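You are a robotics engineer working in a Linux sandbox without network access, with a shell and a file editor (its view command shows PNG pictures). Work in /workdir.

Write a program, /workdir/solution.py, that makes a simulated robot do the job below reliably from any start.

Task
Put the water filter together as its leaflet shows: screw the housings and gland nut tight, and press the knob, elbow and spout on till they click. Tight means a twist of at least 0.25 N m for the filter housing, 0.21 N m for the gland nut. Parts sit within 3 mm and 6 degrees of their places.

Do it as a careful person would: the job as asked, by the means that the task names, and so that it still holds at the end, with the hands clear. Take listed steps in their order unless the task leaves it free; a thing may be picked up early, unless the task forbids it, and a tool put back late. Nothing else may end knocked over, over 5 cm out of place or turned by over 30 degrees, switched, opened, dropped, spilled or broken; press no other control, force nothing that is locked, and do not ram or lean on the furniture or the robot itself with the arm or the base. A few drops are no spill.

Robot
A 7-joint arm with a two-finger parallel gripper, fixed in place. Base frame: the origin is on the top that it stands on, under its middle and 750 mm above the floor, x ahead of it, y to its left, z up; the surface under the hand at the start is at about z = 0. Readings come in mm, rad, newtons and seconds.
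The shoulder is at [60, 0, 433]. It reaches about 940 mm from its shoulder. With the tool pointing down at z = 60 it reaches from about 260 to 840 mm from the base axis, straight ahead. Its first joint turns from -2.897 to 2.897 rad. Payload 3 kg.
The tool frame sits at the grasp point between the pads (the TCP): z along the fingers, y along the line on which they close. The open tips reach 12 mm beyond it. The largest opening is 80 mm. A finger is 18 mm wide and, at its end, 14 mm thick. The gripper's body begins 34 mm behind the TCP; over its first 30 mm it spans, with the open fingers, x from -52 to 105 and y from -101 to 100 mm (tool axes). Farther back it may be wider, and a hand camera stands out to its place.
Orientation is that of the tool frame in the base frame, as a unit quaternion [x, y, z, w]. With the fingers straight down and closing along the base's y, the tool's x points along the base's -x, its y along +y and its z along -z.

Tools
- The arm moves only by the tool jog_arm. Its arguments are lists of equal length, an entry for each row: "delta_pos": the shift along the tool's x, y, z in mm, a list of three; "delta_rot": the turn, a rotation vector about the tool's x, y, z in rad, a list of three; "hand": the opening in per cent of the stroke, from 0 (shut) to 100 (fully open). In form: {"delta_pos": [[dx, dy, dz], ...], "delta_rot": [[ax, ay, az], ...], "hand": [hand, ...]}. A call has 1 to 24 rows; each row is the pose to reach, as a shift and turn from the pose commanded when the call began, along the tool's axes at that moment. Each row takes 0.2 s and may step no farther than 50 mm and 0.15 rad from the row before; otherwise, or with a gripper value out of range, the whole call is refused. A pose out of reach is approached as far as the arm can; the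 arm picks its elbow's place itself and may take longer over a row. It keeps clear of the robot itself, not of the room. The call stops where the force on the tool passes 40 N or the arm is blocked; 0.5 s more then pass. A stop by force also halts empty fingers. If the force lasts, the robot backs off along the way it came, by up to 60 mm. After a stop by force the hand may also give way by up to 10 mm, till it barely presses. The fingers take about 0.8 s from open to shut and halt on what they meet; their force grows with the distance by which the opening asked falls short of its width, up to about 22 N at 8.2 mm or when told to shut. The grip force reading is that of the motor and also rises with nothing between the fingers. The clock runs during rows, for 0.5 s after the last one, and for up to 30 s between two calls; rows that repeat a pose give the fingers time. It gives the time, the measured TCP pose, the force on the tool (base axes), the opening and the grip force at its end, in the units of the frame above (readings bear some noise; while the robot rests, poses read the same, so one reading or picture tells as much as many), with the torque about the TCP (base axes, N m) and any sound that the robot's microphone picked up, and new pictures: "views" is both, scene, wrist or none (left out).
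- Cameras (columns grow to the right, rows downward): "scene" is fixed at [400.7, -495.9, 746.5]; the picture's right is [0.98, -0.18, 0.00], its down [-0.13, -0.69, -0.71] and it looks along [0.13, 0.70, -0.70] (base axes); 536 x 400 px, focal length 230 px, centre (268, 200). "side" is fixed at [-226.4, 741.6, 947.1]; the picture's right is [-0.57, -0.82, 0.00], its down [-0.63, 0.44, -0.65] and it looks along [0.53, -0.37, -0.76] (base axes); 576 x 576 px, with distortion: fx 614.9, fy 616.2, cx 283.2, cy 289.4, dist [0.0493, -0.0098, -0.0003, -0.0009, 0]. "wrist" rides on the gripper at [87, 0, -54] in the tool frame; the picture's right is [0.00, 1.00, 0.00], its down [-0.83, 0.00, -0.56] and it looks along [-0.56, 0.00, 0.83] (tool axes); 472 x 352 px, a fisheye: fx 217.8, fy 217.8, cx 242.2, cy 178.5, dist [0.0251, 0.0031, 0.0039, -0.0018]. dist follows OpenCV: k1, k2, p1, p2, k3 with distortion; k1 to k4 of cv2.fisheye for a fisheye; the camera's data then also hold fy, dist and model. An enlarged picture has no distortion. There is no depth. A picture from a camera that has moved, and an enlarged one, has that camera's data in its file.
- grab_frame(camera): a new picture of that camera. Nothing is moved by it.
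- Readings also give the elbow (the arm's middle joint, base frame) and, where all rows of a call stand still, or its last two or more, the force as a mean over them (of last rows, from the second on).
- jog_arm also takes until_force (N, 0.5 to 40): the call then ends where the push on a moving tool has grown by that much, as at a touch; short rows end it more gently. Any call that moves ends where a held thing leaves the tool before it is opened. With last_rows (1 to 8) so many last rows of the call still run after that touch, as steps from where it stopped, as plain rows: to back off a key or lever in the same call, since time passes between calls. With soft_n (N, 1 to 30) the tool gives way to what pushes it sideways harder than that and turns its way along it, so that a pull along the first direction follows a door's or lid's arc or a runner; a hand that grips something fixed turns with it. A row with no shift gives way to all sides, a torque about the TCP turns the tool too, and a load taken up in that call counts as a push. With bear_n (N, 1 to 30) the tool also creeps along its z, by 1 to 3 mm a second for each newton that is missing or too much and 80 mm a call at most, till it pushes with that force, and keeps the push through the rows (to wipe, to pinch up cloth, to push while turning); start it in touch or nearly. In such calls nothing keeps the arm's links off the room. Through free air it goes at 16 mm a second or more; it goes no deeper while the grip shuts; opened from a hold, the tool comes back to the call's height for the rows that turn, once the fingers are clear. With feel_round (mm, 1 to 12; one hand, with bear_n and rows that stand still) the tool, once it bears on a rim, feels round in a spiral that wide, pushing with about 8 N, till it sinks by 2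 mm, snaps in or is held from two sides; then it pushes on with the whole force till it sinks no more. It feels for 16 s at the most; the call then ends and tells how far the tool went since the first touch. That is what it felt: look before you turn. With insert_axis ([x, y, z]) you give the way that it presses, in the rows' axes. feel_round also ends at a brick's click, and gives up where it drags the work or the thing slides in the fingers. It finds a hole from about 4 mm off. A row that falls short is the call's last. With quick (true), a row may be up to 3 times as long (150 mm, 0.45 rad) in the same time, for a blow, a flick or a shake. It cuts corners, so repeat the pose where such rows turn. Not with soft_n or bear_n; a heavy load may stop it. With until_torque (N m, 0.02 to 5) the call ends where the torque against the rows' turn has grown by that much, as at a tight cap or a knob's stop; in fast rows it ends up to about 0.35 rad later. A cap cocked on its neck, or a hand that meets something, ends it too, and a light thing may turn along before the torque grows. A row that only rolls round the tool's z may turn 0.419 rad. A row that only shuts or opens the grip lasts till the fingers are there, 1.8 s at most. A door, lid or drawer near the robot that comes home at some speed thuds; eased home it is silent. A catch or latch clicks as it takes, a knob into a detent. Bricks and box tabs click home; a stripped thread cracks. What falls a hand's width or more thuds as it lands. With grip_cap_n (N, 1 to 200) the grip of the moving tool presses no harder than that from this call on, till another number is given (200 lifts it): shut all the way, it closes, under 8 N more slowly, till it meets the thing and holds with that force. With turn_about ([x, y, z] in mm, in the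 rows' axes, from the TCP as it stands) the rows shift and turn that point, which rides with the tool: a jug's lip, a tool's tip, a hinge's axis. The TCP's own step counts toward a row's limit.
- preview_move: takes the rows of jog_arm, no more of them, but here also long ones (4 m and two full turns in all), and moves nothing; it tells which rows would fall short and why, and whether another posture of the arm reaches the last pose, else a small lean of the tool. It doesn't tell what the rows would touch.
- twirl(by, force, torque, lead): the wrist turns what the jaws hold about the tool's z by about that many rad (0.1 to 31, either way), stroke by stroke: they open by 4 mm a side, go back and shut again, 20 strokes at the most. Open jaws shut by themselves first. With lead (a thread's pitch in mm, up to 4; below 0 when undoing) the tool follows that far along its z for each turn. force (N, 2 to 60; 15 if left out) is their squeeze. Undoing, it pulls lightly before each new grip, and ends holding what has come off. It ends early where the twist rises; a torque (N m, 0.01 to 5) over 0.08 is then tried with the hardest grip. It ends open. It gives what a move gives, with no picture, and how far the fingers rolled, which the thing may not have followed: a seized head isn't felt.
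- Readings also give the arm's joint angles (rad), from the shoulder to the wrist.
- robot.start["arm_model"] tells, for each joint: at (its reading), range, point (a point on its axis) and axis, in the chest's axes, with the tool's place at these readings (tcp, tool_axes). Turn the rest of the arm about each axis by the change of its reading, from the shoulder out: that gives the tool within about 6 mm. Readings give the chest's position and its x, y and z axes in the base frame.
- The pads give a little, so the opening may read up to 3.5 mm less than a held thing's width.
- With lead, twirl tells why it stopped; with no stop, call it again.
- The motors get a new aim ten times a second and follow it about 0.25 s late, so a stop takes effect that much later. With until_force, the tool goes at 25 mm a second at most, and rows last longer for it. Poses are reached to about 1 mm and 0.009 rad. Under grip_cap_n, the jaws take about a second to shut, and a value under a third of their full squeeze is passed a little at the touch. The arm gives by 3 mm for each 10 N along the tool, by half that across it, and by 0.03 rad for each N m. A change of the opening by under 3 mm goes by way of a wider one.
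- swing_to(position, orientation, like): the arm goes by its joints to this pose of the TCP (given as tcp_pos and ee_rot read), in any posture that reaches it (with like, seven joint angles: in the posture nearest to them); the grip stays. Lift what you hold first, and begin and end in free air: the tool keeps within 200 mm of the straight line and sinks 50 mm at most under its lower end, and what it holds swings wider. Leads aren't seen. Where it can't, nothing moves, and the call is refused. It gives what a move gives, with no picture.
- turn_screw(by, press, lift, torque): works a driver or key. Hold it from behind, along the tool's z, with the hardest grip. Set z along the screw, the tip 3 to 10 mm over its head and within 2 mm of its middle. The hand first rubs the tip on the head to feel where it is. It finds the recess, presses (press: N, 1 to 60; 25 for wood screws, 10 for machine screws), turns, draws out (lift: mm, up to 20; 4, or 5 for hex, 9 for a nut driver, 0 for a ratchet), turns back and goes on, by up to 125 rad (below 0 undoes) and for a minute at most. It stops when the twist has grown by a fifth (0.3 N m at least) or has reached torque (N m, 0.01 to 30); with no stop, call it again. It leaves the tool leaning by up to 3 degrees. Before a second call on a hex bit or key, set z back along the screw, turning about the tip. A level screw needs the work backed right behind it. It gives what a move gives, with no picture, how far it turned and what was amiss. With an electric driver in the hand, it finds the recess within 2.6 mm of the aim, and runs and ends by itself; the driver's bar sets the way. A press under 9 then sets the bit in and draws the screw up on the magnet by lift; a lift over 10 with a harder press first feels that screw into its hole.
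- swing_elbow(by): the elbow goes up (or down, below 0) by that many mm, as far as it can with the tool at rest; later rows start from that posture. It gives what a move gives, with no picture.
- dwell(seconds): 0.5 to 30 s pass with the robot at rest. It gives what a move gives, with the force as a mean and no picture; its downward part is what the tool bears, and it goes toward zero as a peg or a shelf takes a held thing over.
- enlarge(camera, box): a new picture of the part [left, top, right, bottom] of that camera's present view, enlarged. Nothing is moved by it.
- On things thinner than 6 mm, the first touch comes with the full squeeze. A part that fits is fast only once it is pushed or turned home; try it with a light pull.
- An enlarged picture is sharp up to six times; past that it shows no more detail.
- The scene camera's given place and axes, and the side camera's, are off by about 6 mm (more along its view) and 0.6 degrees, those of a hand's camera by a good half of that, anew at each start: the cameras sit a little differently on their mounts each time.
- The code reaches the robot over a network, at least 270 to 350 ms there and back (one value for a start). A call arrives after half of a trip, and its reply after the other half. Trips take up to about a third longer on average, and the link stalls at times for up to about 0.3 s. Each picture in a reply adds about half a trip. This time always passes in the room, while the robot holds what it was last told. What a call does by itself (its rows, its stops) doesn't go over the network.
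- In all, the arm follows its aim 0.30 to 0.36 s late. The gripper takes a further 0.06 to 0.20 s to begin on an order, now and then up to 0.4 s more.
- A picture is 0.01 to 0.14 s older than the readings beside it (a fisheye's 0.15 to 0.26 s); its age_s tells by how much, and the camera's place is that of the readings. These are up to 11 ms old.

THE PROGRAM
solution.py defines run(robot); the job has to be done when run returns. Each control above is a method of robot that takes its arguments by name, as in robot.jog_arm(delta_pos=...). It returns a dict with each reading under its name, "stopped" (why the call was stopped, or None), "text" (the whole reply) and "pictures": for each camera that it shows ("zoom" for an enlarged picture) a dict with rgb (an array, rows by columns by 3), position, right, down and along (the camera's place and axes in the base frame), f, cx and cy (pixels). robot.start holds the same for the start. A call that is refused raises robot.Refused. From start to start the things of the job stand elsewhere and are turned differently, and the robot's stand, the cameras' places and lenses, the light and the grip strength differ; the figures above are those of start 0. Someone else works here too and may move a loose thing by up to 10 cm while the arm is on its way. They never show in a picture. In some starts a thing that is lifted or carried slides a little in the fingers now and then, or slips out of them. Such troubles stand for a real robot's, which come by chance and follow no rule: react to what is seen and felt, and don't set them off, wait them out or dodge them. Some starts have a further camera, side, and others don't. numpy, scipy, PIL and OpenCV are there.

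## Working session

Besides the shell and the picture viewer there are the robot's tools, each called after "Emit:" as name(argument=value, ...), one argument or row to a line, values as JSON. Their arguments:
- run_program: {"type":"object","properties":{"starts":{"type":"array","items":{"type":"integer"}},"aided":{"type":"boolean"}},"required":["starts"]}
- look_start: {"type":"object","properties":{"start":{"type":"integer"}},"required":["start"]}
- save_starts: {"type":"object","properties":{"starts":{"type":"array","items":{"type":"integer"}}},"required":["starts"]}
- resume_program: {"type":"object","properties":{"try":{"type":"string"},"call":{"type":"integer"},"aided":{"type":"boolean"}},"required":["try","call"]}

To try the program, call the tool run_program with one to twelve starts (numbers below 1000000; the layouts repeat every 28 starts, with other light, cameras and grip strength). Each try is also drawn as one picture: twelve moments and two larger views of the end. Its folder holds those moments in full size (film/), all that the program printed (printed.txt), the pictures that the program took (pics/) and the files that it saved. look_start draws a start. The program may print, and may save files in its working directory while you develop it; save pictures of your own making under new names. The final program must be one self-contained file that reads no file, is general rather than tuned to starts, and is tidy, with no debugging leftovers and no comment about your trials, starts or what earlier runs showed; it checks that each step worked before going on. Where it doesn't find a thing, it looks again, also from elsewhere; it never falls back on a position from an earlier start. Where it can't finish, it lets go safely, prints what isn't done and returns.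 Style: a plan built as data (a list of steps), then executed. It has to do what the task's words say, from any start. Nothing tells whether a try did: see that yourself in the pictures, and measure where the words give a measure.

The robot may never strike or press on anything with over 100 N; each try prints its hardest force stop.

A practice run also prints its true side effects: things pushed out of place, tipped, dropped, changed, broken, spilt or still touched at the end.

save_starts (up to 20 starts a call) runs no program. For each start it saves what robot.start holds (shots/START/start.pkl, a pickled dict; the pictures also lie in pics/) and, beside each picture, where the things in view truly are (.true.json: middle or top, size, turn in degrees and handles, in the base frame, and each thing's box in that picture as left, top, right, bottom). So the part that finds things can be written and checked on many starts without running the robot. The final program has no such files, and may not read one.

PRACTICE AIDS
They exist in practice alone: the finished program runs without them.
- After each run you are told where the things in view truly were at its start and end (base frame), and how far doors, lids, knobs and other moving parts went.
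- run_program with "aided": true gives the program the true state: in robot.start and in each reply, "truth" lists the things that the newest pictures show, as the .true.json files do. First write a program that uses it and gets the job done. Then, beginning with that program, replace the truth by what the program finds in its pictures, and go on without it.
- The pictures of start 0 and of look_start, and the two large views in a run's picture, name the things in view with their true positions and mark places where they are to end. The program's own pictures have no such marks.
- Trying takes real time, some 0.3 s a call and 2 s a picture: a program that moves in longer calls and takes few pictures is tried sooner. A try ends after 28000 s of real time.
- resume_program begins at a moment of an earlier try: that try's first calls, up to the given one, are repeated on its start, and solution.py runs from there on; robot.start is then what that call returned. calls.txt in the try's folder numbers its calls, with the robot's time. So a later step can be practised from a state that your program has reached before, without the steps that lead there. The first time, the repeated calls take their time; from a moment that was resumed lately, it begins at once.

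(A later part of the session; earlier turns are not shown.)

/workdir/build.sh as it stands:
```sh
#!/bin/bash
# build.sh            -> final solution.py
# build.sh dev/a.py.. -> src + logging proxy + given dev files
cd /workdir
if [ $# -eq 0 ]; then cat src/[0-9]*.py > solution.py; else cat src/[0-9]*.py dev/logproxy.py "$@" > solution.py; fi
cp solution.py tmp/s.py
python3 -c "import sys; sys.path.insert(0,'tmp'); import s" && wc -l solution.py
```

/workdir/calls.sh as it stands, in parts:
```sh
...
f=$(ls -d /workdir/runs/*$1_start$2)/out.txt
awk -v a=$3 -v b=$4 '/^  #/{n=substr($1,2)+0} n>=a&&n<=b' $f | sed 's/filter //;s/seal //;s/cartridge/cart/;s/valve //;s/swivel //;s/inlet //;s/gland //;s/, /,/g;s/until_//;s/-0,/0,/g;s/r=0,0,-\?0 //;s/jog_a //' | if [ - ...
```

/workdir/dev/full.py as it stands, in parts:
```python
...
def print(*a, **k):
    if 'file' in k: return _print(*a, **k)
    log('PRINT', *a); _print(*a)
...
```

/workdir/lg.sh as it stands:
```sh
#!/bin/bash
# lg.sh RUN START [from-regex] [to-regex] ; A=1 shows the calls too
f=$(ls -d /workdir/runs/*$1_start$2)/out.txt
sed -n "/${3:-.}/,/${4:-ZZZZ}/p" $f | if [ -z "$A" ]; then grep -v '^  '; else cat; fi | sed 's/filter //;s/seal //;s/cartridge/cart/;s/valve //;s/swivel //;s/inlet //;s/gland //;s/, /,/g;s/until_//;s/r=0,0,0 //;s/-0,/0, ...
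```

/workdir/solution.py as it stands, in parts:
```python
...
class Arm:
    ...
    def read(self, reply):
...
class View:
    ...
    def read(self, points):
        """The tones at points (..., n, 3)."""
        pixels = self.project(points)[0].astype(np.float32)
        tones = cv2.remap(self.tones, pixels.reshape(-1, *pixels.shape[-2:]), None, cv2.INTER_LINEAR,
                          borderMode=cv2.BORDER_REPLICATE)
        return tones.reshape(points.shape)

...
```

Emit:
run_program(
  starts=[29,41,45,46,48,51,53,54,55],
  aided=true,
)

```text
start 29: the program crashed; ended at 38 s after 33 calls; force stops 0; side effects: none; picture: runs/042_start29/film.png
truly, at the start (base frame, mm): seal ring middle [540.0, 170.0, 20.0], turned 0.0 degrees; white cartridge middle [220.0, 76.0, 43.0], turned -10.0 degrees; seal ring middle [620.0, 170.0, 20.0], turned 0.0 degrees; black cartridge middle [107.0, 340.0, 43.0], turned -126.0 degrees; seal ring middle [700.0, 170.0, 20.0], turned 0.0 degrees; orange cartridge middle [377.0, 315.0, 43.0], turned -53.0 degrees; valve spindle middle [570.0, 75.0, 22.0], turned -100.0 degrees; filter housing middle [-133.0, 342.0, 60.0], turned 51.0 degrees; filter housing middle [252.0, 341.0, 60.0], turned 157.0 degrees; filter housing middle [46.0, 450.0, 60.0], turned -91.0 degrees; gland nut middle [630.0, 469.0, 7.0], turned 119.0 degrees; valve knob middle [648.0, 417.0, 10.0], turned -173.0 degrees; swivel spout middle [662.0, 335.0, 86.0], turned -90.0 degrees; inlet elbow middle [750.0, 148.0, 11.0], turned 102.0 degrees; filter parts board middle [620.0, 252.0, 22.0], turned 0.0 degrees
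truly, at the end (base frame, mm): seal ring middle [540.0, 170.0, 20.0], turned 0.0 degrees; white cartridge middle [220.0, 76.0, 43.0], turned -10.0 degrees; seal ring middle [620.0, 170.0, 20.0], turned 0.0 degrees; black cartridge middle [107.0, 340.0, 43.0], turned -126.0 degrees; seal ring middle [700.0, 170.0, 20.0], turned 0.0 degrees; orange cartridge middle [377.0, 315.0, 43.0], turned -53.0 degrees; valve spindle middle [570.0, 75.0, 22.0], turned -100.0 degrees; filter housing middle [-133.0, 342.0, 60.0], turned 51.0 degrees; filter housing middle [252.0, 341.0, 60.0], turned 157.0 degrees; filter housing middle [46.0, 450.0, 60.0], turned -91.0 degrees; gland nut middle [630.0, 469.0, 7.0], turned 119.0 degrees; valve knob middle [648.0, 417.0, 10.0], turned -173.0 degrees; swivel spout middle [662.0, 335.0, 86.0], turned -90.0 degrees; inlet elbow middle [750.0, 148.0, 11.0], turned 102.0 degrees
CRASH
Traceback (most recent call last):
  File "solution.py", line 2060, in run
    for t in r.truth or []: log('FINAL', t['name'], apply(inverse(b), t['centre']).round(1), t['tilt'], round(t['yaw'] - heading(b[:3, 0]) / DEG) % 360)
                                                          ~~~~~~~^^^
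  File "solution.py", line 49, in inverse
    out = shift(-np.einsum("...ji,...j->...i", T[..., :3, :3], T[..., :3, 3]))
                                               ~^^^^^^^^^^^^^
TypeError: 'NoneType' object is not subscriptable

start 41: the program crashed; ended at 38 s after 33 calls; force stops 0; side effects: none; picture: runs/042_start41/film.png
truly, at the start (base frame, mm): seal ring middle [21.0, -290.0, 20.0], turned -135.0 degrees; white cartridge middle [508.0, 74.0, 43.0], turned 85.0 degrees; seal ring middle [-35.0, -346.0, 20.0], turned -135.0 degrees; black cartridge middle [580.0, 103.0, 43.0], turned -91.0 degrees; seal ring middle [-92.0, -403.0, 20.0], turned -135.0 degrees; orange cartridge middle [234.0, -301.0, 43.0], turned -178.0 degrees; valve spindle middle [-6.0, -462.0, 32.0], turned -79.0 degrees; filter housing middle [278.0, 70.0, 60.0], turned 24.0 degrees; filter housing middle [411.0, 128.0, 60.0], turned -139.0 degrees; filter housing middle [486.0, -24.0, 60.0], turned -121.0 degrees; gland nut middle [-72.0, -547.0, 7.0], turned -104.0 degrees; valve knob middle [-96.0, -206.0, 10.0], turned 138.0 degrees; swivel spout middle [52.0, -493.0, 86.0], turned 135.0 degrees; inlet elbow middle [58.0, -377.0, 18.0], turned -63.0 degrees; water filter leaflet middle [407.0, -350.0, 133.0], turned -135.0 degrees; filter base middle [230.0, -145.0, 32.0], turned -135.0 degrees
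truly, at the end (base frame, mm): seal ring middle [21.0, -290.0, 20.0], turned -135.0 degrees; white cartridge middle [508.0, 74.0, 43.0], turned 85.0 degrees; seal ring middle [-35.0, -346.0, 20.0], turned -135.0 degrees; black cartridge middle [580.0, 103.0, 43.0], turned -91.0 degrees; seal ring middle [-92.0, -403.0, 20.0], turned -135.0 degrees; orange cartridge middle [234.0, -301.0, 43.0], turned -178.0 degrees; valve spindle middle [-6.0, -462.0, 32.0], turned -79.0 degrees; filter housing middle [278.0, 70.0, 60.0], turned 24.0 degrees; filter housing middle [411.0, 128.0, 60.0], turned -139.0 degrees; filter housing middle [486.0, -24.0, 60.0], turned -121.0 degrees; gland nut middle [-72.0, -547.0, 7.0], turned -104.0 degrees; valve knob middle [-96.0, -206.0, 10.0], turned 138.0 degrees; swivel spout middle [52.0, -493.0, 86.0], turned 135.0 degrees; inlet elbow middle [58.0, -377.0, 18.0], turned -63.0 degrees
CRASH
Traceback (most recent call last):
  File "solution.py", line 2060, in run
    for t in r.truth or []: log('FINAL', t['name'], apply(inverse(b), t['centre']).round(1), t['tilt'], round(t['yaw'] - heading(b[:3, 0]) / DEG) % 360)
                                                          ~~~~~~~^^^
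  File "solution.py", line 49, in inverse
    out = shift(-np.einsum("...ji,...j->...i", T[..., :3, :3], T[..., :3, 3]))
                                               ~^^^^^^^^^^^^^
TypeError: 'NoneType' object is not subscriptable

start 45: the program crashed; ended at 42 s after 32 calls; force stops 0; side effects: none; picture: runs/042_start45/film.png
truly, at the start (base frame, mm): seal ring middle [229.0, -215.0, 20.0], turned -91.0 degrees; white cartridge middle [403.0, 311.0, 43.0], turned 110.0 degrees; seal ring middle [228.0, -295.0, 20.0], turned -91.0 degrees; black cartridge middle [244.0, 292.0, 43.0], turned 92.0 degrees; seal ring middle [227.0, -375.0, 20.0], turned -91.0 degrees; orange cartridge middle [128.0, 360.0, 43.0], turned -87.0 degrees; valve spindle middle [298.0, -334.0, 32.0], turned 104.0 degrees; filter housing middle [391.0, 161.0, 60.0], turned 59.0 degrees; filter housing middle [264.0, 370.0, 60.0], turned 11.0 degrees; filter housing middle [352.0, 402.0, 60.0], turned 60.0 degrees; gland nut middle [90.0, -359.0, 7.0], turned 140.0 degrees; valve knob middle [391.0, -94.0, 10.0], turned -86.0 degrees; swivel spout middle [392.0, -339.0, 86.0], turned 179.0 degrees; inlet elbow middle [370.0, -36.0, 8.0], turned 7.0 degrees; water filter leaflet middle [577.0, 141.0, 133.0], turned -92.0 degrees; filler cap middle [370.0, 590.0, 8.0], turned -90.0 degrees
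truly, at the end (base frame, mm): seal ring middle [229.0, -215.0, 20.0], turned -91.0 degrees; white cartridge middle [403.0, 311.0, 43.0], turned 110.0 degrees; seal ring middle [228.0, -295.0, 20.0], turned -91.0 degrees; black cartridge middle [244.0, 292.0, 43.0], turned 92.0 degrees; seal ring middle [227.0, -375.0, 20.0], turned -91.0 degrees; orange cartridge middle [128.0, 360.0, 43.0], turned -87.0 degrees; valve spindle middle [298.0, -334.0, 32.0], turned 104.0 degrees; filter housing middle [391.0, 161.0, 60.0], turned 59.0 degrees; filter housing middle [264.0, 370.0, 60.0], turned 11.0 degrees; filter housing middle [352.0, 402.0, 60.0], turned 60.0 degrees; gland nut middle [90.0, -359.0, 7.0], turned 140.0 degrees; valve knob middle [391.0, -94.0, 10.0], turned -86.0 degrees; swivel spout middle [392.0, -339.0, 86.0], turned 179.0 degrees; inlet elbow middle [370.0, -36.0, 8.0], turned 7.0 degrees
CRASH
Traceback (most recent call last):
  File "solution.py", line 2060, in run
    for t in r.truth or []: log('FINAL', t['name'], apply(inverse(b), t['centre']).round(1), t['tilt'], round(t['yaw'] - heading(b[:3, 0]) / DEG) % 360)
                                                          ~~~~~~~^^^
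  File "solution.py", line 49, in inverse
    out = shift(-np.einsum("...ji,...j->...i", T[..., :3, :3], T[..., :3, 3]))
                                               ~^^^^^^^^^^^^^
TypeError: 'NoneType' object is not subscriptable

start 46: the program crashed; ended at 39 s after 33 calls; force stops 0; side effects: none; picture: runs/042_start46/film.png
truly, at the start (base frame, mm): seal ring middle [92.0, -219.0, 20.0], turned -135.0 degrees; white cartridge middle [472.0, 223.0, 43.0], turned 71.0 degrees; seal ring middle [35.0, -276.0, 20.0], turned -135.0 degrees; black cartridge middle [275.0, 154.0, 43.0], turned -106.0 degrees; seal ring middle [-21.0, -332.0, 20.0], turned -135.0 degrees; orange cartridge middle [754.0, 139.0, 43.0], turned -141.0 degrees; valve spindle middle [283.0, -300.0, 22.0], turned -151.0 degrees; filter housing middle [439.0, 143.0, 60.0], turned 63.0 degrees; filter housing middle [583.0, 144.0, 60.0], turned 158.0 degrees; filter housing middle [687.0, -72.0, 60.0], turned -129.0 degrees; gland nut middle [-14.0, -450.0, 7.0], turned 74.0 degrees; valve knob middle [162.0, -245.0, 20.0], turned -173.0 degrees; swivel spout middle [122.0, -422.0, 86.0], turned 135.0 degrees; inlet elbow middle [-95.0, -349.0, 8.0], turned 115.0 degrees; filter base middle [301.0, -74.0, 32.0], turned -135.0 degrees; water filter leaflet middle [470.0, -306.0, 133.0], turned -132.0 degrees
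truly, at the end (base frame, mm): seal ring middle [92.0, -219.0, 20.0], turned -135.0 degrees; white cartridge middle [472.0, 223.0, 43.0], turned 71.0 degrees; seal ring middle [35.0, -276.0, 20.0], turned -135.0 degrees; black cartridge middle [275.0, 154.0, 43.0], turned -106.0 degrees; seal ring middle [-21.0, -332.0, 20.0], turned -135.0 degrees; orange cartridge middle [754.0, 139.0, 43.0], turned -141.0 degrees; valve spindle middle [283.0, -300.0, 22.0], turned -151.0 degrees; filter housing middle [439.0, 143.0, 60.0], turned 63.0 degrees; filter housing middle [583.0, 144.0, 60.0], turned 158.0 degrees; filter housing middle [687.0, -72.0, 60.0], turned -129.0 degrees; gland nut middle [-14.0, -450.0, 7.0], turned 74.0 degrees; valve knob middle [162.0, -245.0, 20.0], turned -173.0 degrees; swivel spout middle [122.0, -422.0, 86.0], turned 135.0 degrees; inlet elbow middle [-95.0, -349.0, 8.0], turned 115.0 degrees
CRASH
Traceback (most recent call last):
  File "solution.py", line 2060, in run
    for t in r.truth or []: log('FINAL', t['name'], apply(inverse(b), t['centre']).round(1), t['tilt'], round(t['yaw'] - heading(b[:3, 0]) / DEG) % 360)
                                                          ~~~~~~~^^^
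  File "solution.py", line 49, in inverse
    out = shift(-np.einsum("...ji,...j->...i", T[..., :3, :3], T[..., :3, 3]))
                                               ~^^^^^^^^^^^^^
TypeError: 'NoneType' object is not subscriptable

start 48: the program crashed; ended at 37 s after 33 calls; force stops 0; side effects: none; picture: runs/042_start48/film.png
truly, at the start (base frame, mm): seal ring middle [21.0, -290.0, 20.0], turned -135.0 degrees; white cartridge middle [355.0, 95.0, 43.0], turned 19.0 degrees; seal ring middle [-35.0, -346.0, 20.0], turned -135.0 degrees; black cartridge middle [367.0, 217.0, 43.0], turned 43.0 degrees; seal ring middle [-92.0, -403.0, 20.0], turned -135.0 degrees; orange cartridge middle [423.0, 290.0, 43.0], turned -117.0 degrees; valve spindle middle [25.0, -436.0, 32.0], turned -36.0 degrees; filter housing middle [678.0, 54.0, 60.0], turned -23.0 degrees; filter housing middle [466.0, 17.0, 60.0], turned -172.0 degrees; filter housing middle [567.0, -21.0, 60.0], turned -145.0 degrees; gland nut middle [-174.0, -315.0, 7.0], turned -76.0 degrees; valve knob middle [134.0, -360.0, 20.0], turned -157.0 degrees; swivel spout middle [52.0, -493.0, 86.0], turned 135.0 degrees; inlet elbow middle [-153.0, -461.0, 8.0], turned -46.0 degrees; water filter leaflet middle [441.0, -306.0, 133.0], turned -144.0 degrees; filter base middle [230.0, -145.0, 32.0], turned -135.0 degrees
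truly, at the end (base frame, mm): seal ring middle [21.0, -290.0, 20.0], turned -135.0 degrees; white cartridge middle [355.0, 95.0, 43.0], turned 19.0 degrees; seal ring middle [-35.0, -346.0, 20.0], turned -135.0 degrees; black cartridge middle [367.0, 217.0, 43.0], turned 43.0 degrees; seal ring middle [-92.0, -403.0, 20.0], turned -135.0 degrees; orange cartridge middle [423.0, 290.0, 43.0], turned -117.0 degrees; valve spindle middle [25.0, -436.0, 32.0], turned -36.0 degrees; filter housing middle [678.0, 54.0, 60.0], turned -23.0 degrees; filter housing middle [466.0, 17.0, 60.0], turned -172.0 degrees; filter housing middle [567.0, -21.0, 60.0], turned -145.0 degrees; gland nut middle [-174.0, -315.0, 7.0], turned -76.0 degrees; valve knob middle [134.0, -360.0, 20.0], turned -157.0 degrees; swivel spout middle [52.0, -493.0, 86.0], turned 135.0 degrees; inlet elbow middle [-153.0, -461.0, 8.0], turned -46.0 degrees
CRASH
Traceback (most recent call last):
  File "solution.py", line 2060, in run
    for t in r.truth or []: log('FINAL', t['name'], apply(inverse(b), t['centre']).round(1), t['tilt'], round(t['yaw'] - heading(b[:3, 0]) / DEG) % 360)
                                                          ~~~~~~~^^^
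  File "solution.py", line 49, in inverse
    out = shift(-np.einsum("...ji,...j->...i", T[..., :3, :3], T[..., :3, 3]))
                                               ~^^^^^^^^^^^^^
TypeError: 'NoneType' object is not subscriptable

start 51: the program crashed; ended at 37 s after 32 calls; force stops 0; side effects: none; picture: runs/042_start51/film.png
truly, at the start (base frame, mm): seal ring middle [21.0, -290.0, 20.0], turned -135.0 degrees; white cartridge middle [446.0, -16.0, 43.0], turned 124.0 degrees; seal ring middle [-35.0, -346.0, 20.0], turned -135.0 degrees; black cartridge middle [544.0, -7.0, 43.0], turned 10.0 degrees; seal ring middle [-92.0, -403.0, 20.0], turned -135.0 degrees; orange cartridge middle [397.0, 203.0, 43.0], turned -60.0 degrees; valve spindle middle [298.0, -279.0, 22.0], turned 48.0 degrees; filter housing middle [231.0, 135.0, 60.0], turned -35.0 degrees; filter housing middle [336.0, -201.0, 60.0], turned -87.0 degrees; filter housing middle [520.0, 78.0, 60.0], turned -17.0 degrees; gland nut middle [-171.0, -338.0, 7.0], turned -66.0 degrees; valve knob middle [186.0, -523.0, 10.0], turned -163.0 degrees; swivel spout middle [52.0, -493.0, 86.0], turned 135.0 degrees; inlet elbow middle [-6.0, -401.0, 18.0], turned 142.0 degrees; filter parts board middle [23.0, -405.0, 22.0], turned -135.0 degrees; water filter leaflet middle [395.0, -372.0, 133.0], turned -136.0 degrees
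truly, at the end (base frame, mm): seal ring middle [21.0, -290.0, 20.0], turned -135.0 degrees; white cartridge middle [446.0, -16.0, 43.0], turned 124.0 degrees; seal ring middle [-35.0, -346.0, 20.0], turned -135.0 degrees; black cartridge middle [544.0, -7.0, 43.0], turned 10.0 degrees; seal ring middle [-92.0, -403.0, 20.0], turned -135.0 degrees; orange cartridge middle [397.0, 203.0, 43.0], turned -60.0 degrees; valve spindle middle [298.0, -279.0, 22.0], turned 48.0 degrees; filter housing middle [231.0, 135.0, 60.0], turned -35.0 degrees; filter housing middle [336.0, -201.0, 60.0], turned -87.0 degrees; filter housing middle [520.0, 78.0, 60.0], turned -17.0 degrees; gland nut middle [-171.0, -338.0, 7.0], turned -66.0 degrees; valve knob middle [186.0, -523.0, 10.0], turned -163.0 degrees; swivel spout middle [52.0, -493.0, 86.0], turned 135.0 degrees; inlet elbow middle [-6.0, -401.0, 18.0], turned 142.0 degrees
CRASH
Traceback (most recent call last):
  File "solution.py", line 2060, in run
    for t in r.truth or []: log('FINAL', t['name'], apply(inverse(b), t['centre']).round(1), t['tilt'], round(t['yaw'] - heading(b[:3, 0]) / DEG) % 360)
                                                          ~~~~~~~^^^
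  File "solution.py", line 49, in inverse
    out = shift(-np.einsum("...ji,...j->...i", T[..., :3, :3], T[..., :3, 3]))
                                               ~^^^^^^^^^^^^^
TypeError: 'NoneType' object is not subscriptable

start 53: the program crashed; ended at 39 s after 32 calls; force stops 0; side effects: none; picture: runs/042_start53/film.png
truly, at the start (base frame, mm): seal ring middle [92.0, -219.0, 20.0], turned -135.0 degrees; white cartridge middle [597.0, 110.0, 43.0], turned 11.0 degrees; seal ring middle [35.0, -276.0, 20.0], turned -135.0 degrees; black cartridge middle [371.0, 170.0, 43.0], turned 140.0 degrees; seal ring middle [-21.0, -332.0, 20.0], turned -135.0 degrees; orange cartridge middle [411.0, -123.0, 43.0], turned -91.0 degrees; valve spindle middle [319.0, -504.0, 22.0], turned -66.0 degrees; filter housing middle [497.0, 81.0, 60.0], turned -42.0 degrees; filter housing middle [496.0, 211.0, 60.0], turned 169.0 degrees; filter housing middle [699.0, 128.0, 60.0], turned -45.0 degrees; gland nut middle [111.0, -368.0, 17.0], turned -25.0 degrees; valve knob middle [234.0, -396.0, 10.0], turned 26.0 degrees; swivel spout middle [122.0, -422.0, 86.0], turned 135.0 degrees; inlet elbow middle [63.0, -502.0, 8.0], turned -95.0 degrees; water filter leaflet middle [504.0, -277.0, 133.0], turned -134.0 degrees; filter parts board middle [94.0, -334.0, 22.0], turned -135.0 degrees
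truly, at the end (base frame, mm): seal ring middle [92.0, -219.0, 20.0], turned -135.0 degrees; white cartridge middle [597.0, 110.0, 43.0], turned 11.0 degrees; seal ring middle [35.0, -276.0, 20.0], turned -135.0 degrees; black cartridge middle [371.0, 170.0, 43.0], turned 140.0 degrees; seal ring middle [-21.0, -332.0, 20.0], turned -135.0 degrees; orange cartridge middle [411.0, -123.0, 43.0], turned -91.0 degrees; filter housing middle [497.0, 81.0, 60.0], turned -42.0 degrees; filter housing middle [496.0, 211.0, 60.0], turned 169.0 degrees; filter housing middle [699.0, 128.0, 60.0], turned -45.0 degrees; gland nut middle [111.0, -368.0, 17.0], turned -25.0 degrees; valve knob middle [234.0, -396.0, 10.0], turned 26.0 degrees; swivel spout middle [122.0, -422.0, 86.0], turned 135.0 degrees; inlet elbow middle [63.0, -502.0, 8.0], turned -95.0 degrees
CRASH
Traceback (most recent call last):
  File "solution.py", line 2060, in run
    for t in r.truth or []: log('FINAL', t['name'], apply(inverse(b), t['centre']).round(1), t['tilt'], round(t['yaw'] - heading(b[:3, 0]) / DEG) % 360)
                                                          ~~~~~~~^^^
  File "solution.py", line 49, in inverse
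    out = shift(-np.einsum("...ji,...j->...i", T[..., :3, :3], T[..., :3, 3]))
                                               ~^^^^^^^^^^^^^
TypeError: 'NoneType' object is not subscriptable

start 54: the program crashed; ended at 41 s after 33 calls; force stops 0; side effects: none; picture: runs/042_start54/film.png
truly, at the start (base frame, mm): seal ring middle [21.0, -290.0, 20.0], turned -135.0 degrees; white cartridge middle [406.0, 286.0, 43.0], turned 14.0 degrees; seal ring middle [-35.0, -346.0, 20.0], turned -135.0 degrees; black cartridge middle [255.0, 76.0, 43.0], turned 89.0 degrees; seal ring middle [-92.0, -403.0, 20.0], turned -135.0 degrees; orange cartridge middle [187.0, 39.0, 43.0], turned 90.0 degrees; valve spindle middle [222.0, -357.0, 22.0], turned 134.0 degrees; filter housing middle [490.0, -90.0, 60.0], turned 116.0 degrees; filter housing middle [422.0, 52.0, 60.0], turned 112.0 degrees; filter housing middle [538.0, 67.0, 60.0], turned 76.0 degrees; gland nut middle [177.0, -497.0, 7.0], turned -60.0 degrees; valve knob middle [-151.0, -266.0, 10.0], turned 105.0 degrees; swivel spout middle [52.0, -493.0, 86.0], turned 135.0 degrees; inlet elbow middle [212.0, -275.0, 8.0], turned -124.0 degrees; filter base middle [230.0, -145.0, 32.0], turned -135.0 degrees; grow dome middle [600.0, 204.0, 19.0], turned -135.0 degrees
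truly, at the end (base frame, mm): seal ring middle [21.0, -290.0, 20.0], turned -135.0 degrees; white cartridge middle [406.0, 286.0, 43.0], turned 14.0 degrees; seal ring middle [-35.0, -346.0, 20.0], turned -135.0 degrees; black cartridge middle [255.0, 76.0, 43.0], turned 89.0 degrees; seal ring middle [-92.0, -403.0, 20.0], turned -135.0 degrees; orange cartridge middle [187.0, 39.0, 43.0], turned 90.0 degrees; valve spindle middle [222.0, -357.0, 22.0], turned 134.0 degrees; filter housing middle [490.0, -90.0, 60.0], turned 116.0 degrees; filter housing middle [422.0, 52.0, 60.0], turned 112.0 degrees; filter housing middle [538.0, 67.0, 60.0], turned 76.0 degrees; gland nut middle [177.0, -497.0, 7.0], turned -60.0 degrees; valve knob middle [-151.0, -266.0, 10.0], turned 105.0 degrees; swivel spout middle [52.0, -493.0, 86.0], turned 135.0 degrees; inlet elbow middle [212.0, -275.0, 8.0], turned -124.0 degrees
CRASH
Traceback (most recent call last):
  File "solution.py", line 2060, in run
    for t in r.truth or []: log('FINAL', t['name'], apply(inverse(b), t['centre']).round(1), t['tilt'], round(t['yaw'] - heading(b[:3, 0]) / DEG) % 360)
                                                          ~~~~~~~^^^
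  File "solution.py", line 49, in inverse
    out = shift(-np.einsum("...ji,...j->...i", T[..., :3, :3], T[..., :3, 3]))
                                               ~^^^^^^^^^^^^^
TypeError: 'NoneType' object is not subscriptable

start 55: the program crashed; ended at 38 s after 32 calls; force stops 0; side effects: none; picture: runs/042_start55/film.png
truly, at the start (base frame, mm): seal ring middle [21.0, -290.0, 20.0], turned -135.0 degrees; white cartridge middle [333.0, -183.0, 43.0], turned 140.0 degrees; seal ring middle [-35.0, -346.0, 20.0], turned -135.0 degrees; black cartridge middle [474.0, 90.0, 43.0], turned -65.0 degrees; seal ring middle [-92.0, -403.0, 20.0], turned -135.0 degrees; orange cartridge middle [512.0, 43.0, 43.0], turned -18.0 degrees; valve spindle middle [-4.0, -397.0, 32.0], turned 36.0 degrees; filter housing middle [288.0, -266.0, 60.0], turned -33.0 degrees; filter housing middle [625.0, 48.0, 60.0], turned -124.0 degrees; filter housing middle [235.0, 53.0, 60.0], turned 89.0 degrees; gland nut middle [-87.0, -205.0, 7.0], turned -100.0 degrees; valve knob middle [32.0, -599.0, 10.0], turned 57.0 degrees; swivel spout middle [52.0, -493.0, 86.0], turned 135.0 degrees; inlet elbow middle [-31.0, -502.0, 18.0], turned -122.0 degrees; water filter leaflet middle [407.0, -357.0, 133.0], turned -136.0 degrees; filter base middle [230.0, -145.0, 32.0], turned -135.0 degrees
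truly, at the end (base frame, mm): seal ring middle [21.0, -290.0, 20.0], turned -135.0 degrees; white cartridge middle [333.0, -183.0, 43.0], turned 140.0 degrees; seal ring middle [-35.0, -346.0, 20.0], turned -135.0 degrees; black cartridge middle [474.0, 90.0, 43.0], turned -65.0 degrees; seal ring middle [-92.0, -403.0, 20.0], turned -135.0 degrees; orange cartridge middle [512.0, 43.0, 43.0], turned -18.0 degrees; valve spindle middle [-4.0, -397.0, 32.0], turned 36.0 degrees; filter housing middle [288.0, -266.0, 60.0], turned -33.0 degrees; filter housing middle [625.0, 48.0, 60.0], turned -124.0 degrees; filter housing middle [235.0, 53.0, 60.0], turned 89.0 degrees; gland nut middle [-87.0, -205.0, 7.0], turned -100.0 degrees; valve knob middle [32.0, -599.0, 10.0], turned 57.0 degrees; swivel spout middle [52.0, -493.0, 86.0], turned 135.0 degrees; inlet elbow middle [-31.0, -502.0, 18.0], turned -122.0 degrees
CRASH
Traceback (most recent call last):
  File "solution.py", line 2060, in run
    for t in r.truth or []: log('FINAL', t['name'], apply(inverse(b), t['centre']).round(1), t['tilt'], round(t['yaw'] - heading(b[:3, 0]) / DEG) % 360)
                                                          ~~~~~~~^^^
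  File "solution.py", line 49, in inverse
    out = shift(-np.einsum("...ji,...j->...i", T[..., :3, :3], T[..., :3, 3]))
                                               ~^^^^^^^^^^^^^
TypeError: 'NoneType' object is not subscriptable
```

```bash
cd /workdir && grep -A22 CRASH runs/042_start29/out.txt | cut -c1-170; ls runs/042_start29
```

```text
CRASH Traceback (most recent call last):
  File "solution.py", line 2056, in run
    try: _run(r)
         ~~~~^^^
  File "solution.py", line 1946, in run
    fitter.scout.take_stock()
    ~~~~~~~~~~~~~~~~~~~~~~~^^
  File "solution.py", line 1226, in take_stock
    if room.base.score < SURE and room.search(room.base, views):
                                  ~~~~~~~~~~~^^^^^^^^^^^^^^^^^^
  File "solution.py", line 2006, in new
    t0 = time.process_time(); out = old(self, *a, **k)
                                    ~~~^^^^^^^^^^^^^^^
  File "solution.py", line 942, in search
    found = best(holders) or best([thing.pose] * (thing.pose is not None) + guesses(
                                                                            ~~~~~~~^
        thing.kind, views, self.in_sight(thing), self.floors(thing), within or self.in_reach))
        ^^^^^^^^^^^^^^^^^^^^^^^^^^^^^^^^^^^^^^^^^^^^^^^^^^^^^^^^^^^^^^^^^^^^^^^^^^^^^^^^^^^^^
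  File "solution.py", line 830, in guesses
    some = (shift(NUDGES * min(0.3 * mark.radius, 4))[:, None] @ some).reshape(-1, 4, 4)
            ~~~~~^^^^^^^^^^^^^^^^^^^^^^^^^^^^^^^^^^^^
  File "solution.py", line 36, in shift
    T[..., :3, 3] = v
calls.txt
film
film.png
looks.pkl
out.txt
pics
printed.txt
solution.py
```

```bash
cd /workdir && sed -i 's/NUDGES/SMALL_MOVES/' src/80_fitter.py && cat >> build.sh <<'E'
cat src/[0-9]*.py | python3 -c "
import ast,sys,collections
t=ast.parse(sys.stdin.read()); n=[]
for s in t.body:
    if isinstance(s,(ast.FunctionDef,ast.ClassDef)): n.append(s.name)
    if isinstance(s,ast.ClassDef): n+=[s.name+'.'+m.name for m in s.body if isinstance(m,ast.FunctionDef)]
    if isinstance(s,ast.Assign): n+=[x.id for g in s.targets for x in ast.walk(g) if isinstance(x,ast.Name)]
d=[k for k,c in collections.Counter(n).items() if c>1]
if d: print('DUPLICATES',d)
"
python3 -m pyflakes solution.py 2>/dev/null | head
E
./build.sh dev/full.py
```

```text
2060 solution.py
```

Emit:
run_program(
  starts=[29],
  aided=true,
)

```text
start 29: the program ran to its end; ended at 1769 s after 683 calls; force stops 0; side effects: wf housing2 is still touched; wf elbow is still touched; picture: runs/043_start29/film.png
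truly, at the start (base frame, mm): seal ring middle [540.0, 170.0, 20.0], turned 0.0 degrees; white cartridge middle [220.0, 76.0, 43.0], turned -10.0 degrees; seal ring middle [620.0, 170.0, 20.0], turned 0.0 degrees; black cartridge middle [107.0, 340.0, 43.0], turned -126.0 degrees; seal ring middle [700.0, 170.0, 20.0], turned 0.0 degrees; orange cartridge middle [377.0, 315.0, 43.0], turned -53.0 degrees; valve spindle middle [570.0, 75.0, 22.0], turned -100.0 degrees; filter housing middle [-133.0, 342.0, 60.0], turned 51.0 degrees; filter housing middle [252.0, 341.0, 60.0], turned 157.0 degrees; filter housing middle [46.0, 450.0, 60.0], turned -91.0 degrees; gland nut middle [630.0, 469.0, 7.0], turned 119.0 degrees; valve knob middle [648.0, 417.0, 10.0], turned -173.0 degrees; swivel spout middle [662.0, 335.0, 86.0], turned -90.0 degrees; inlet elbow middle [750.0, 148.0, 11.0], turned 102.0 degrees; filter parts board middle [620.0, 252.0, 22.0], turned 0.0 degrees
truly, at the end (base frame, mm): seal ring middle [271.0, 217.0, 34.0], turned -1.0 degrees; white cartridge middle [188.0, 219.0, 91.0], turned 0.0 degrees; seal ring middle [189.0, 218.0, 34.0], turned -50.0 degrees; black cartridge middle [270.0, 218.0, 91.0], turned -147.0 degrees; seal ring middle [352.0, 217.0, 34.0], turned 9.0 degrees; orange cartridge middle [352.0, 217.0, 91.0], turned -62.0 degrees; valve spindle middle [428.0, 190.0, 54.0], turned -105.0 degrees; filter housing middle [352.0, 217.0, 96.0], turned -118.0 degrees; filter housing middle [270.0, 218.0, 96.0], turned 129.0 degrees; filter housing middle [188.0, 219.0, 96.0], turned -69.0 degrees; gland nut middle [428.0, 190.0, 46.0], turned 158.0 degrees; valve knob middle [428.0, 190.0, 73.0], turned -84.0 degrees;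 swivel spout middle [662.0, 335.0, 86.0], turned -90.0 degrees; inlet elbow middle [118.0, 220.0, 52.0], turned 0.0 degrees; filter base middle [288.0, 218.0, 32.0], turned -1.0 degrees; water filter leaflet middle [373.0, 507.0, 133.0], turned -4.0 degrees
inlet elbow: the inlet elbow would not go on
inlet elbow: there is no clear way for the arm
inlet elbow: there is no clear way for the arm
inlet elbow: there is no clear way for the arm
Stopped: the inlet elbow has been tried 4 times
Not done: inlet elbow, press it in
Not done: swivel spout, press it in
```

```bash
cd /workdir; A=1 W=210 ./lg.sh 043 29 'STEP inlet' 'ZZZ' | grep -v '^FINAL' | sed 's/ q [-0-9.,]*//' | awk '!/swing/' | head -70
```

```text
STEP elbow #516 t1330 cpu 46
STROKES (0,2,0.1)
  #517 jog_a n=1 d=0,0,0 h=63.6 > t1333 p 427.9,188.2,140.5 F 0,-0.1,0.3 M 0,0.04,-0.02 g 63.5  
  #520 jog_a n=15 d=0,0,75 h=63.6 force=5 > t1340 p 353.1,215.5,139.9 F 0.2,-0.1,-0.8 M -0.03,-0.01,0.03 g 63.5  
  #521 jog_a n=1 d=0,0,-0 h=0.0 grip_cap_n=16 > t1341 p 353.4,215,139.9 F 0.2,-1.4,0.1 M 0.19,0.17,0.15 g 54.2  
  #522 jog_a n=7 d=-10.3,6.3,-0 r=0,0,0.1 h=0.0 force=25 > t1344 p 355.3,222,141.7 F 0.9,-12.9,6.9 M -0.25,-0.2,0.22 g 54.5  
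MOVED #522 white cart [190.0,215.0,91.0] -> [189.0,218.0,92.0] tilt 2 tcp [355. 222. 142.]
MOVED #522 black cart [272.0,215.0,91.0] -> [271.0,218.0,92.0] tilt 2 tcp [355. 222. 142.]
MOVED #522 orange cart [354.0,215.0,91.0] -> [353.0,218.0,92.0] tilt 2 tcp [355. 222. 142.]
MOVED #522 spindle [429.0,188.0,54.0] -> [429.0,191.0,57.0] tilt 2 tcp [355. 222. 142.]
MOVED #522 housing [353.0,214.0,96.0] -> [353.0,218.0,98.0] tilt 2 tcp [355. 222. 142.]
MOVED #522 housing [271.0,215.0,96.0] -> [271.0,218.0,98.0] tilt 2 tcp [355. 222. 142.]
MOVED #522 housing [189.0,215.0,96.0] -> [189.0,218.0,98.0] tilt 2 tcp [355. 222. 142.]
MOVED #522 knob [429.0,189.0,73.0] -> [429.0,191.0,76.0] tilt 2 tcp [355. 222. 142.]
  #523 jog_a n=1 d=0,0,0 h=63.6 > t1346 p 355.2,220.6,141.6 F -0.3,0.7,-0.3 M 0.01,-0.02,0.02 g 63.6  
MOVED #523 white cart [189.0,218.0,92.0] -> [189.0,215.0,91.0] tilt 0 tcp [355. 221. 142.]
MOVED #523 black cart [271.0,218.0,92.0] -> [271.0,215.0,91.0] tilt 0 tcp [355. 221. 142.]
MOVED #523 orange cart [353.0,218.0,92.0] -> [353.0,215.0,91.0] tilt 0 tcp [355. 221. 142.]
MOVED #523 spindle [429.0,191.0,57.0] -> [429.0,189.0,54.0] tilt 0 tcp [355. 221. 142.]
MOVED #523 housing [353.0,218.0,98.0] -> [353.0,215.0,96.0] tilt 0 tcp [355. 221. 142.]
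MOVED #523 housing [271.0,218.0,98.0] -> [271.0,215.0,96.0] tilt 0 tcp [355. 221. 142.]
MOVED #523 housing [189.0,218.0,98.0] -> [189.0,215.0,96.0] tilt 0 tcp [355. 221. 142.]
MOVED #523 knob [429.0,191.0,76.0] -> [429.0,189.0,73.0] tilt 0 tcp [355. 221. 142.]
  #524 jog_a n=7 d=0,0,-75 h=63.6 > t1349 p 353.4,225.9,214.1 F -0.6,0.3,-1.4 M 0,0.02,0 g 63.6  
  #526 jog_a n=1 d=0,0,-0 h=63.6 > t1352 p 378.4,168.5,294.1 F 0.5,0.2,0.9 M -0.03,0.01,0.01 g 63.6  
  #529 jog_a n=1 d=0,0,0 h=63.6 > t1356 p 214.5,348.6,267.5 F -1.1,0.1,0.8 M 0.02,-0.02,0 g 63.6  
LOCA #530 base {'widely': True} s0.63 by [0.2 0.1] 0.16 riders [0.3,-0.0,-0.0] [-0.7,0.0,-0.0] [1.3,0.1,-0.0]
STROKES (0,5,np.float64(0.10196755283528017))
  #531 jog_a n=1 d=0,0,0 h=63.6 > t1368 p 214.5,348.6,267.5 F -0.2,0.8,-0.4 M 0.01,0.01,-0.02 g 63.6  
  #534 jog_a n=15 d=0,0,75 h=63.6 force=5 > t1378 p 189.1,213.5,141.1 F -0.1,0,-0.6 M 0.01,0.02,0.01 g 63.6  
  #535 jog_a n=1 d=0,0,-0 h=0.0 grip_cap_n=16 > t1380 p 189.6,214.5,140.9 F 2.2,5.1,0.3 M -0.14,0.15,0.21 g 54.6  
  #536 jog_a n=7 d=-7.4,-9.6,-0 r=0,0,0.102 h=0.0 force=25 > t1382 p 188.3,222.5,142 F -4,-12.9,11 M -0.04,0.04,0.32 g 54.5  
MOVED #536 white cart [189.0,215.0,91.0] -> [188.0,220.0,92.0] tilt 3 tcp [188. 222. 142.]
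MOVED #536 black cart [271.0,215.0,91.0] -> [270.0,219.0,92.0] tilt 3 tcp [188. 222. 142.]
MOVED #536 ring [354.0,215.0,34.0] -> [352.0,217.0,36.0] tilt 3 tcp [188. 222. 142.]
MOVED #536 orange cart [353.0,215.0,91.0] -> [352.0,219.0,92.0] tilt 3 tcp [188. 222. 142.]
MOVED #536 spindle [429.0,189.0,54.0] -> [429.0,192.0,57.0] tilt 3 tcp [188. 222. 142.]
MOVED #536 housing [353.0,215.0,96.0] -> [353.0,219.0,98.0] tilt 3 tcp [188. 222. 142.]
MOVED #536 housing [271.0,215.0,96.0] -> [271.0,219.0,98.0] tilt 3 tcp [188. 222. 142.]
MOVED #536 housing [189.0,215.0,96.0] -> [189.0,219.0,98.0] tilt 3 tcp [188. 222. 142.]
MOVED #536 nut [429.0,189.0,46.0] -> [429.0,191.0,49.0] tilt 3 tcp [188. 222. 142.]
MOVED #536 knob [429.0,189.0,73.0] -> [429.0,193.0,76.0] tilt 3 tcp [188. 222. 142.]
  #537 jog_a n=1 d=0,0,0 h=63.6 > t1384 p 188.3,220.8,141.4 F 0.5,-0.6,-1 M 0,0.02,0.02 g 63.5  
MOVED #537 white cart [188.0,220.0,92.0] -> [189.0,215.0,91.0] tilt 0 tcp [188. 221. 141.]
MOVED #537 black cart [270.0,219.0,92.0] -> [271.0,215.0,91.0] tilt 0 tcp [188. 221. 141.]
MOVED #537 ring [352.0,217.0,36.0] -> [352.0,215.0,34.0] tilt 0 tcp [188. 221. 141.]
MOVED #537 orange cart [352.0,219.0,92.0] -> [353.0,216.0,91.0] tilt 0 tcp [188. 221. 141.]
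MOVED #537 spindle [429.0,192.0,57.0] -> [429.0,189.0,54.0] tilt 0 tcp [188. 221. 141.]
MOVED #537 housing [353.0,219.0,98.0] -> [353.0,215.0,96.0] tilt 0 tcp [188. 221. 141.]
MOVED #537 housing [271.0,219.0,98.0] -> [271.0,215.0,96.0] tilt 0 tcp [188. 221. 141.]
MOVED #537 housing [189.0,219.0,98.0] -> [189.0,215.0,96.0] tilt 0 tcp [188. 221. 141.]
MOVED #537 nut [429.0,191.0,49.0] -> [429.0,189.0,46.0] tilt 0 tcp [188. 221. 141.]
MOVED #537 knob [429.0,193.0,76.0] -> [429.0,189.0,73.0] tilt 0 tcp [188. 221. 141.]
  #538 jog_a n=7 d=0,0,-75 h=63.6 > t1386 p 190.5,227.4,215.3 F 0,0.4,0.7 M 0,0.01,0 g 63.5  
MOVED #538 ring [273.0,215.0,34.0] -> [271.0,217.0,34.0] tilt 0 tcp [190. 227. 215.]
MOVED #538 white cart [189.0,215.0,91.0] -> [189.0,219.0,91.0] tilt 0 tcp [190. 227. 215.]
MOVED #538 ring [190.0,215.0,34.0] -> [189.0,218.0,34.0] tilt 0 tcp [190. 227. 215.]
MOVED #538 black cart [271.0,215.0,91.0] -> [271.0,218.0,91.0] tilt 0 tcp [190. 227. 215.]
MOVED #538 housing [189.0,215.0,96.0] -> [188.0,218.0,96.0] tilt 0 tcp [190. 227. 215.]
  #541 jog_a n=1 d=0,0,0 h=63.6 > t1393 p 222.2,256.8,301.2 F 0.1,-0.3,-0.4 M 0,-0.01,0 g 63.5  
  #544 jog_a n=1 d=0,0,0 h=63.6 > t1397 p 436.3,256.6,267.6 F -0.3,-0.9,0.5 M 0.01,0.01,0 g 63.5  
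LOCA #545 base {'widely': True} s0.68 by [-0.3  2.1] -0.67 riders [0.0,0.2,-0.0] [0.0,0.3,-0.0] [1.0,0.4,-0.0]
STROKES (0,2,0.1)
  #546 jog_a n=1 d=0,0,0 h=63.6 > t1409 p 436.3,256.6,267.6 F -0.1,0.1,0.1 M 0.02,0.01,0.01 g 63.5  
  #548 jog_a n=15 d=0,0,75 h=63.6 force=5 > t1416 p 352.7,215.9,140 F -0.2,0.5,0.4 M 0,0.02,0.01 g 63.5  
  #549 jog_a n=1 d=0,0,0 h=0.0 grip_cap_n=16 > t1417 p 352.2,216.2,139.9 F -2.9,2.3,0.9 M 0.1,0.03,-0.05 g 53.9  
  #550 jog_a n=7 d=-9.1,5.3,0 r=0,0,0.1 h=0.0 force=25 > t1420 p 354,222.5,141.5 F 2.5,-12.5,5.8 M -0.2,-0.23,0.21 g 54.4  
MOVED #550 black cart [271.0,218.0,91.0] -> [271.0,221.0,92.0] tilt 2 tcp [354. 222. 142.]
MOVED #550 orange cart [353.0,216.0,91.0] -> [352.0,220.0,92.0] tilt 2 tcp [354. 222. 142.]
MOVED #550 spindle [429.0,189.0,54.0] -> [428.0,191.0,56.0] tilt 2 tcp [354. 222. 142.]
```

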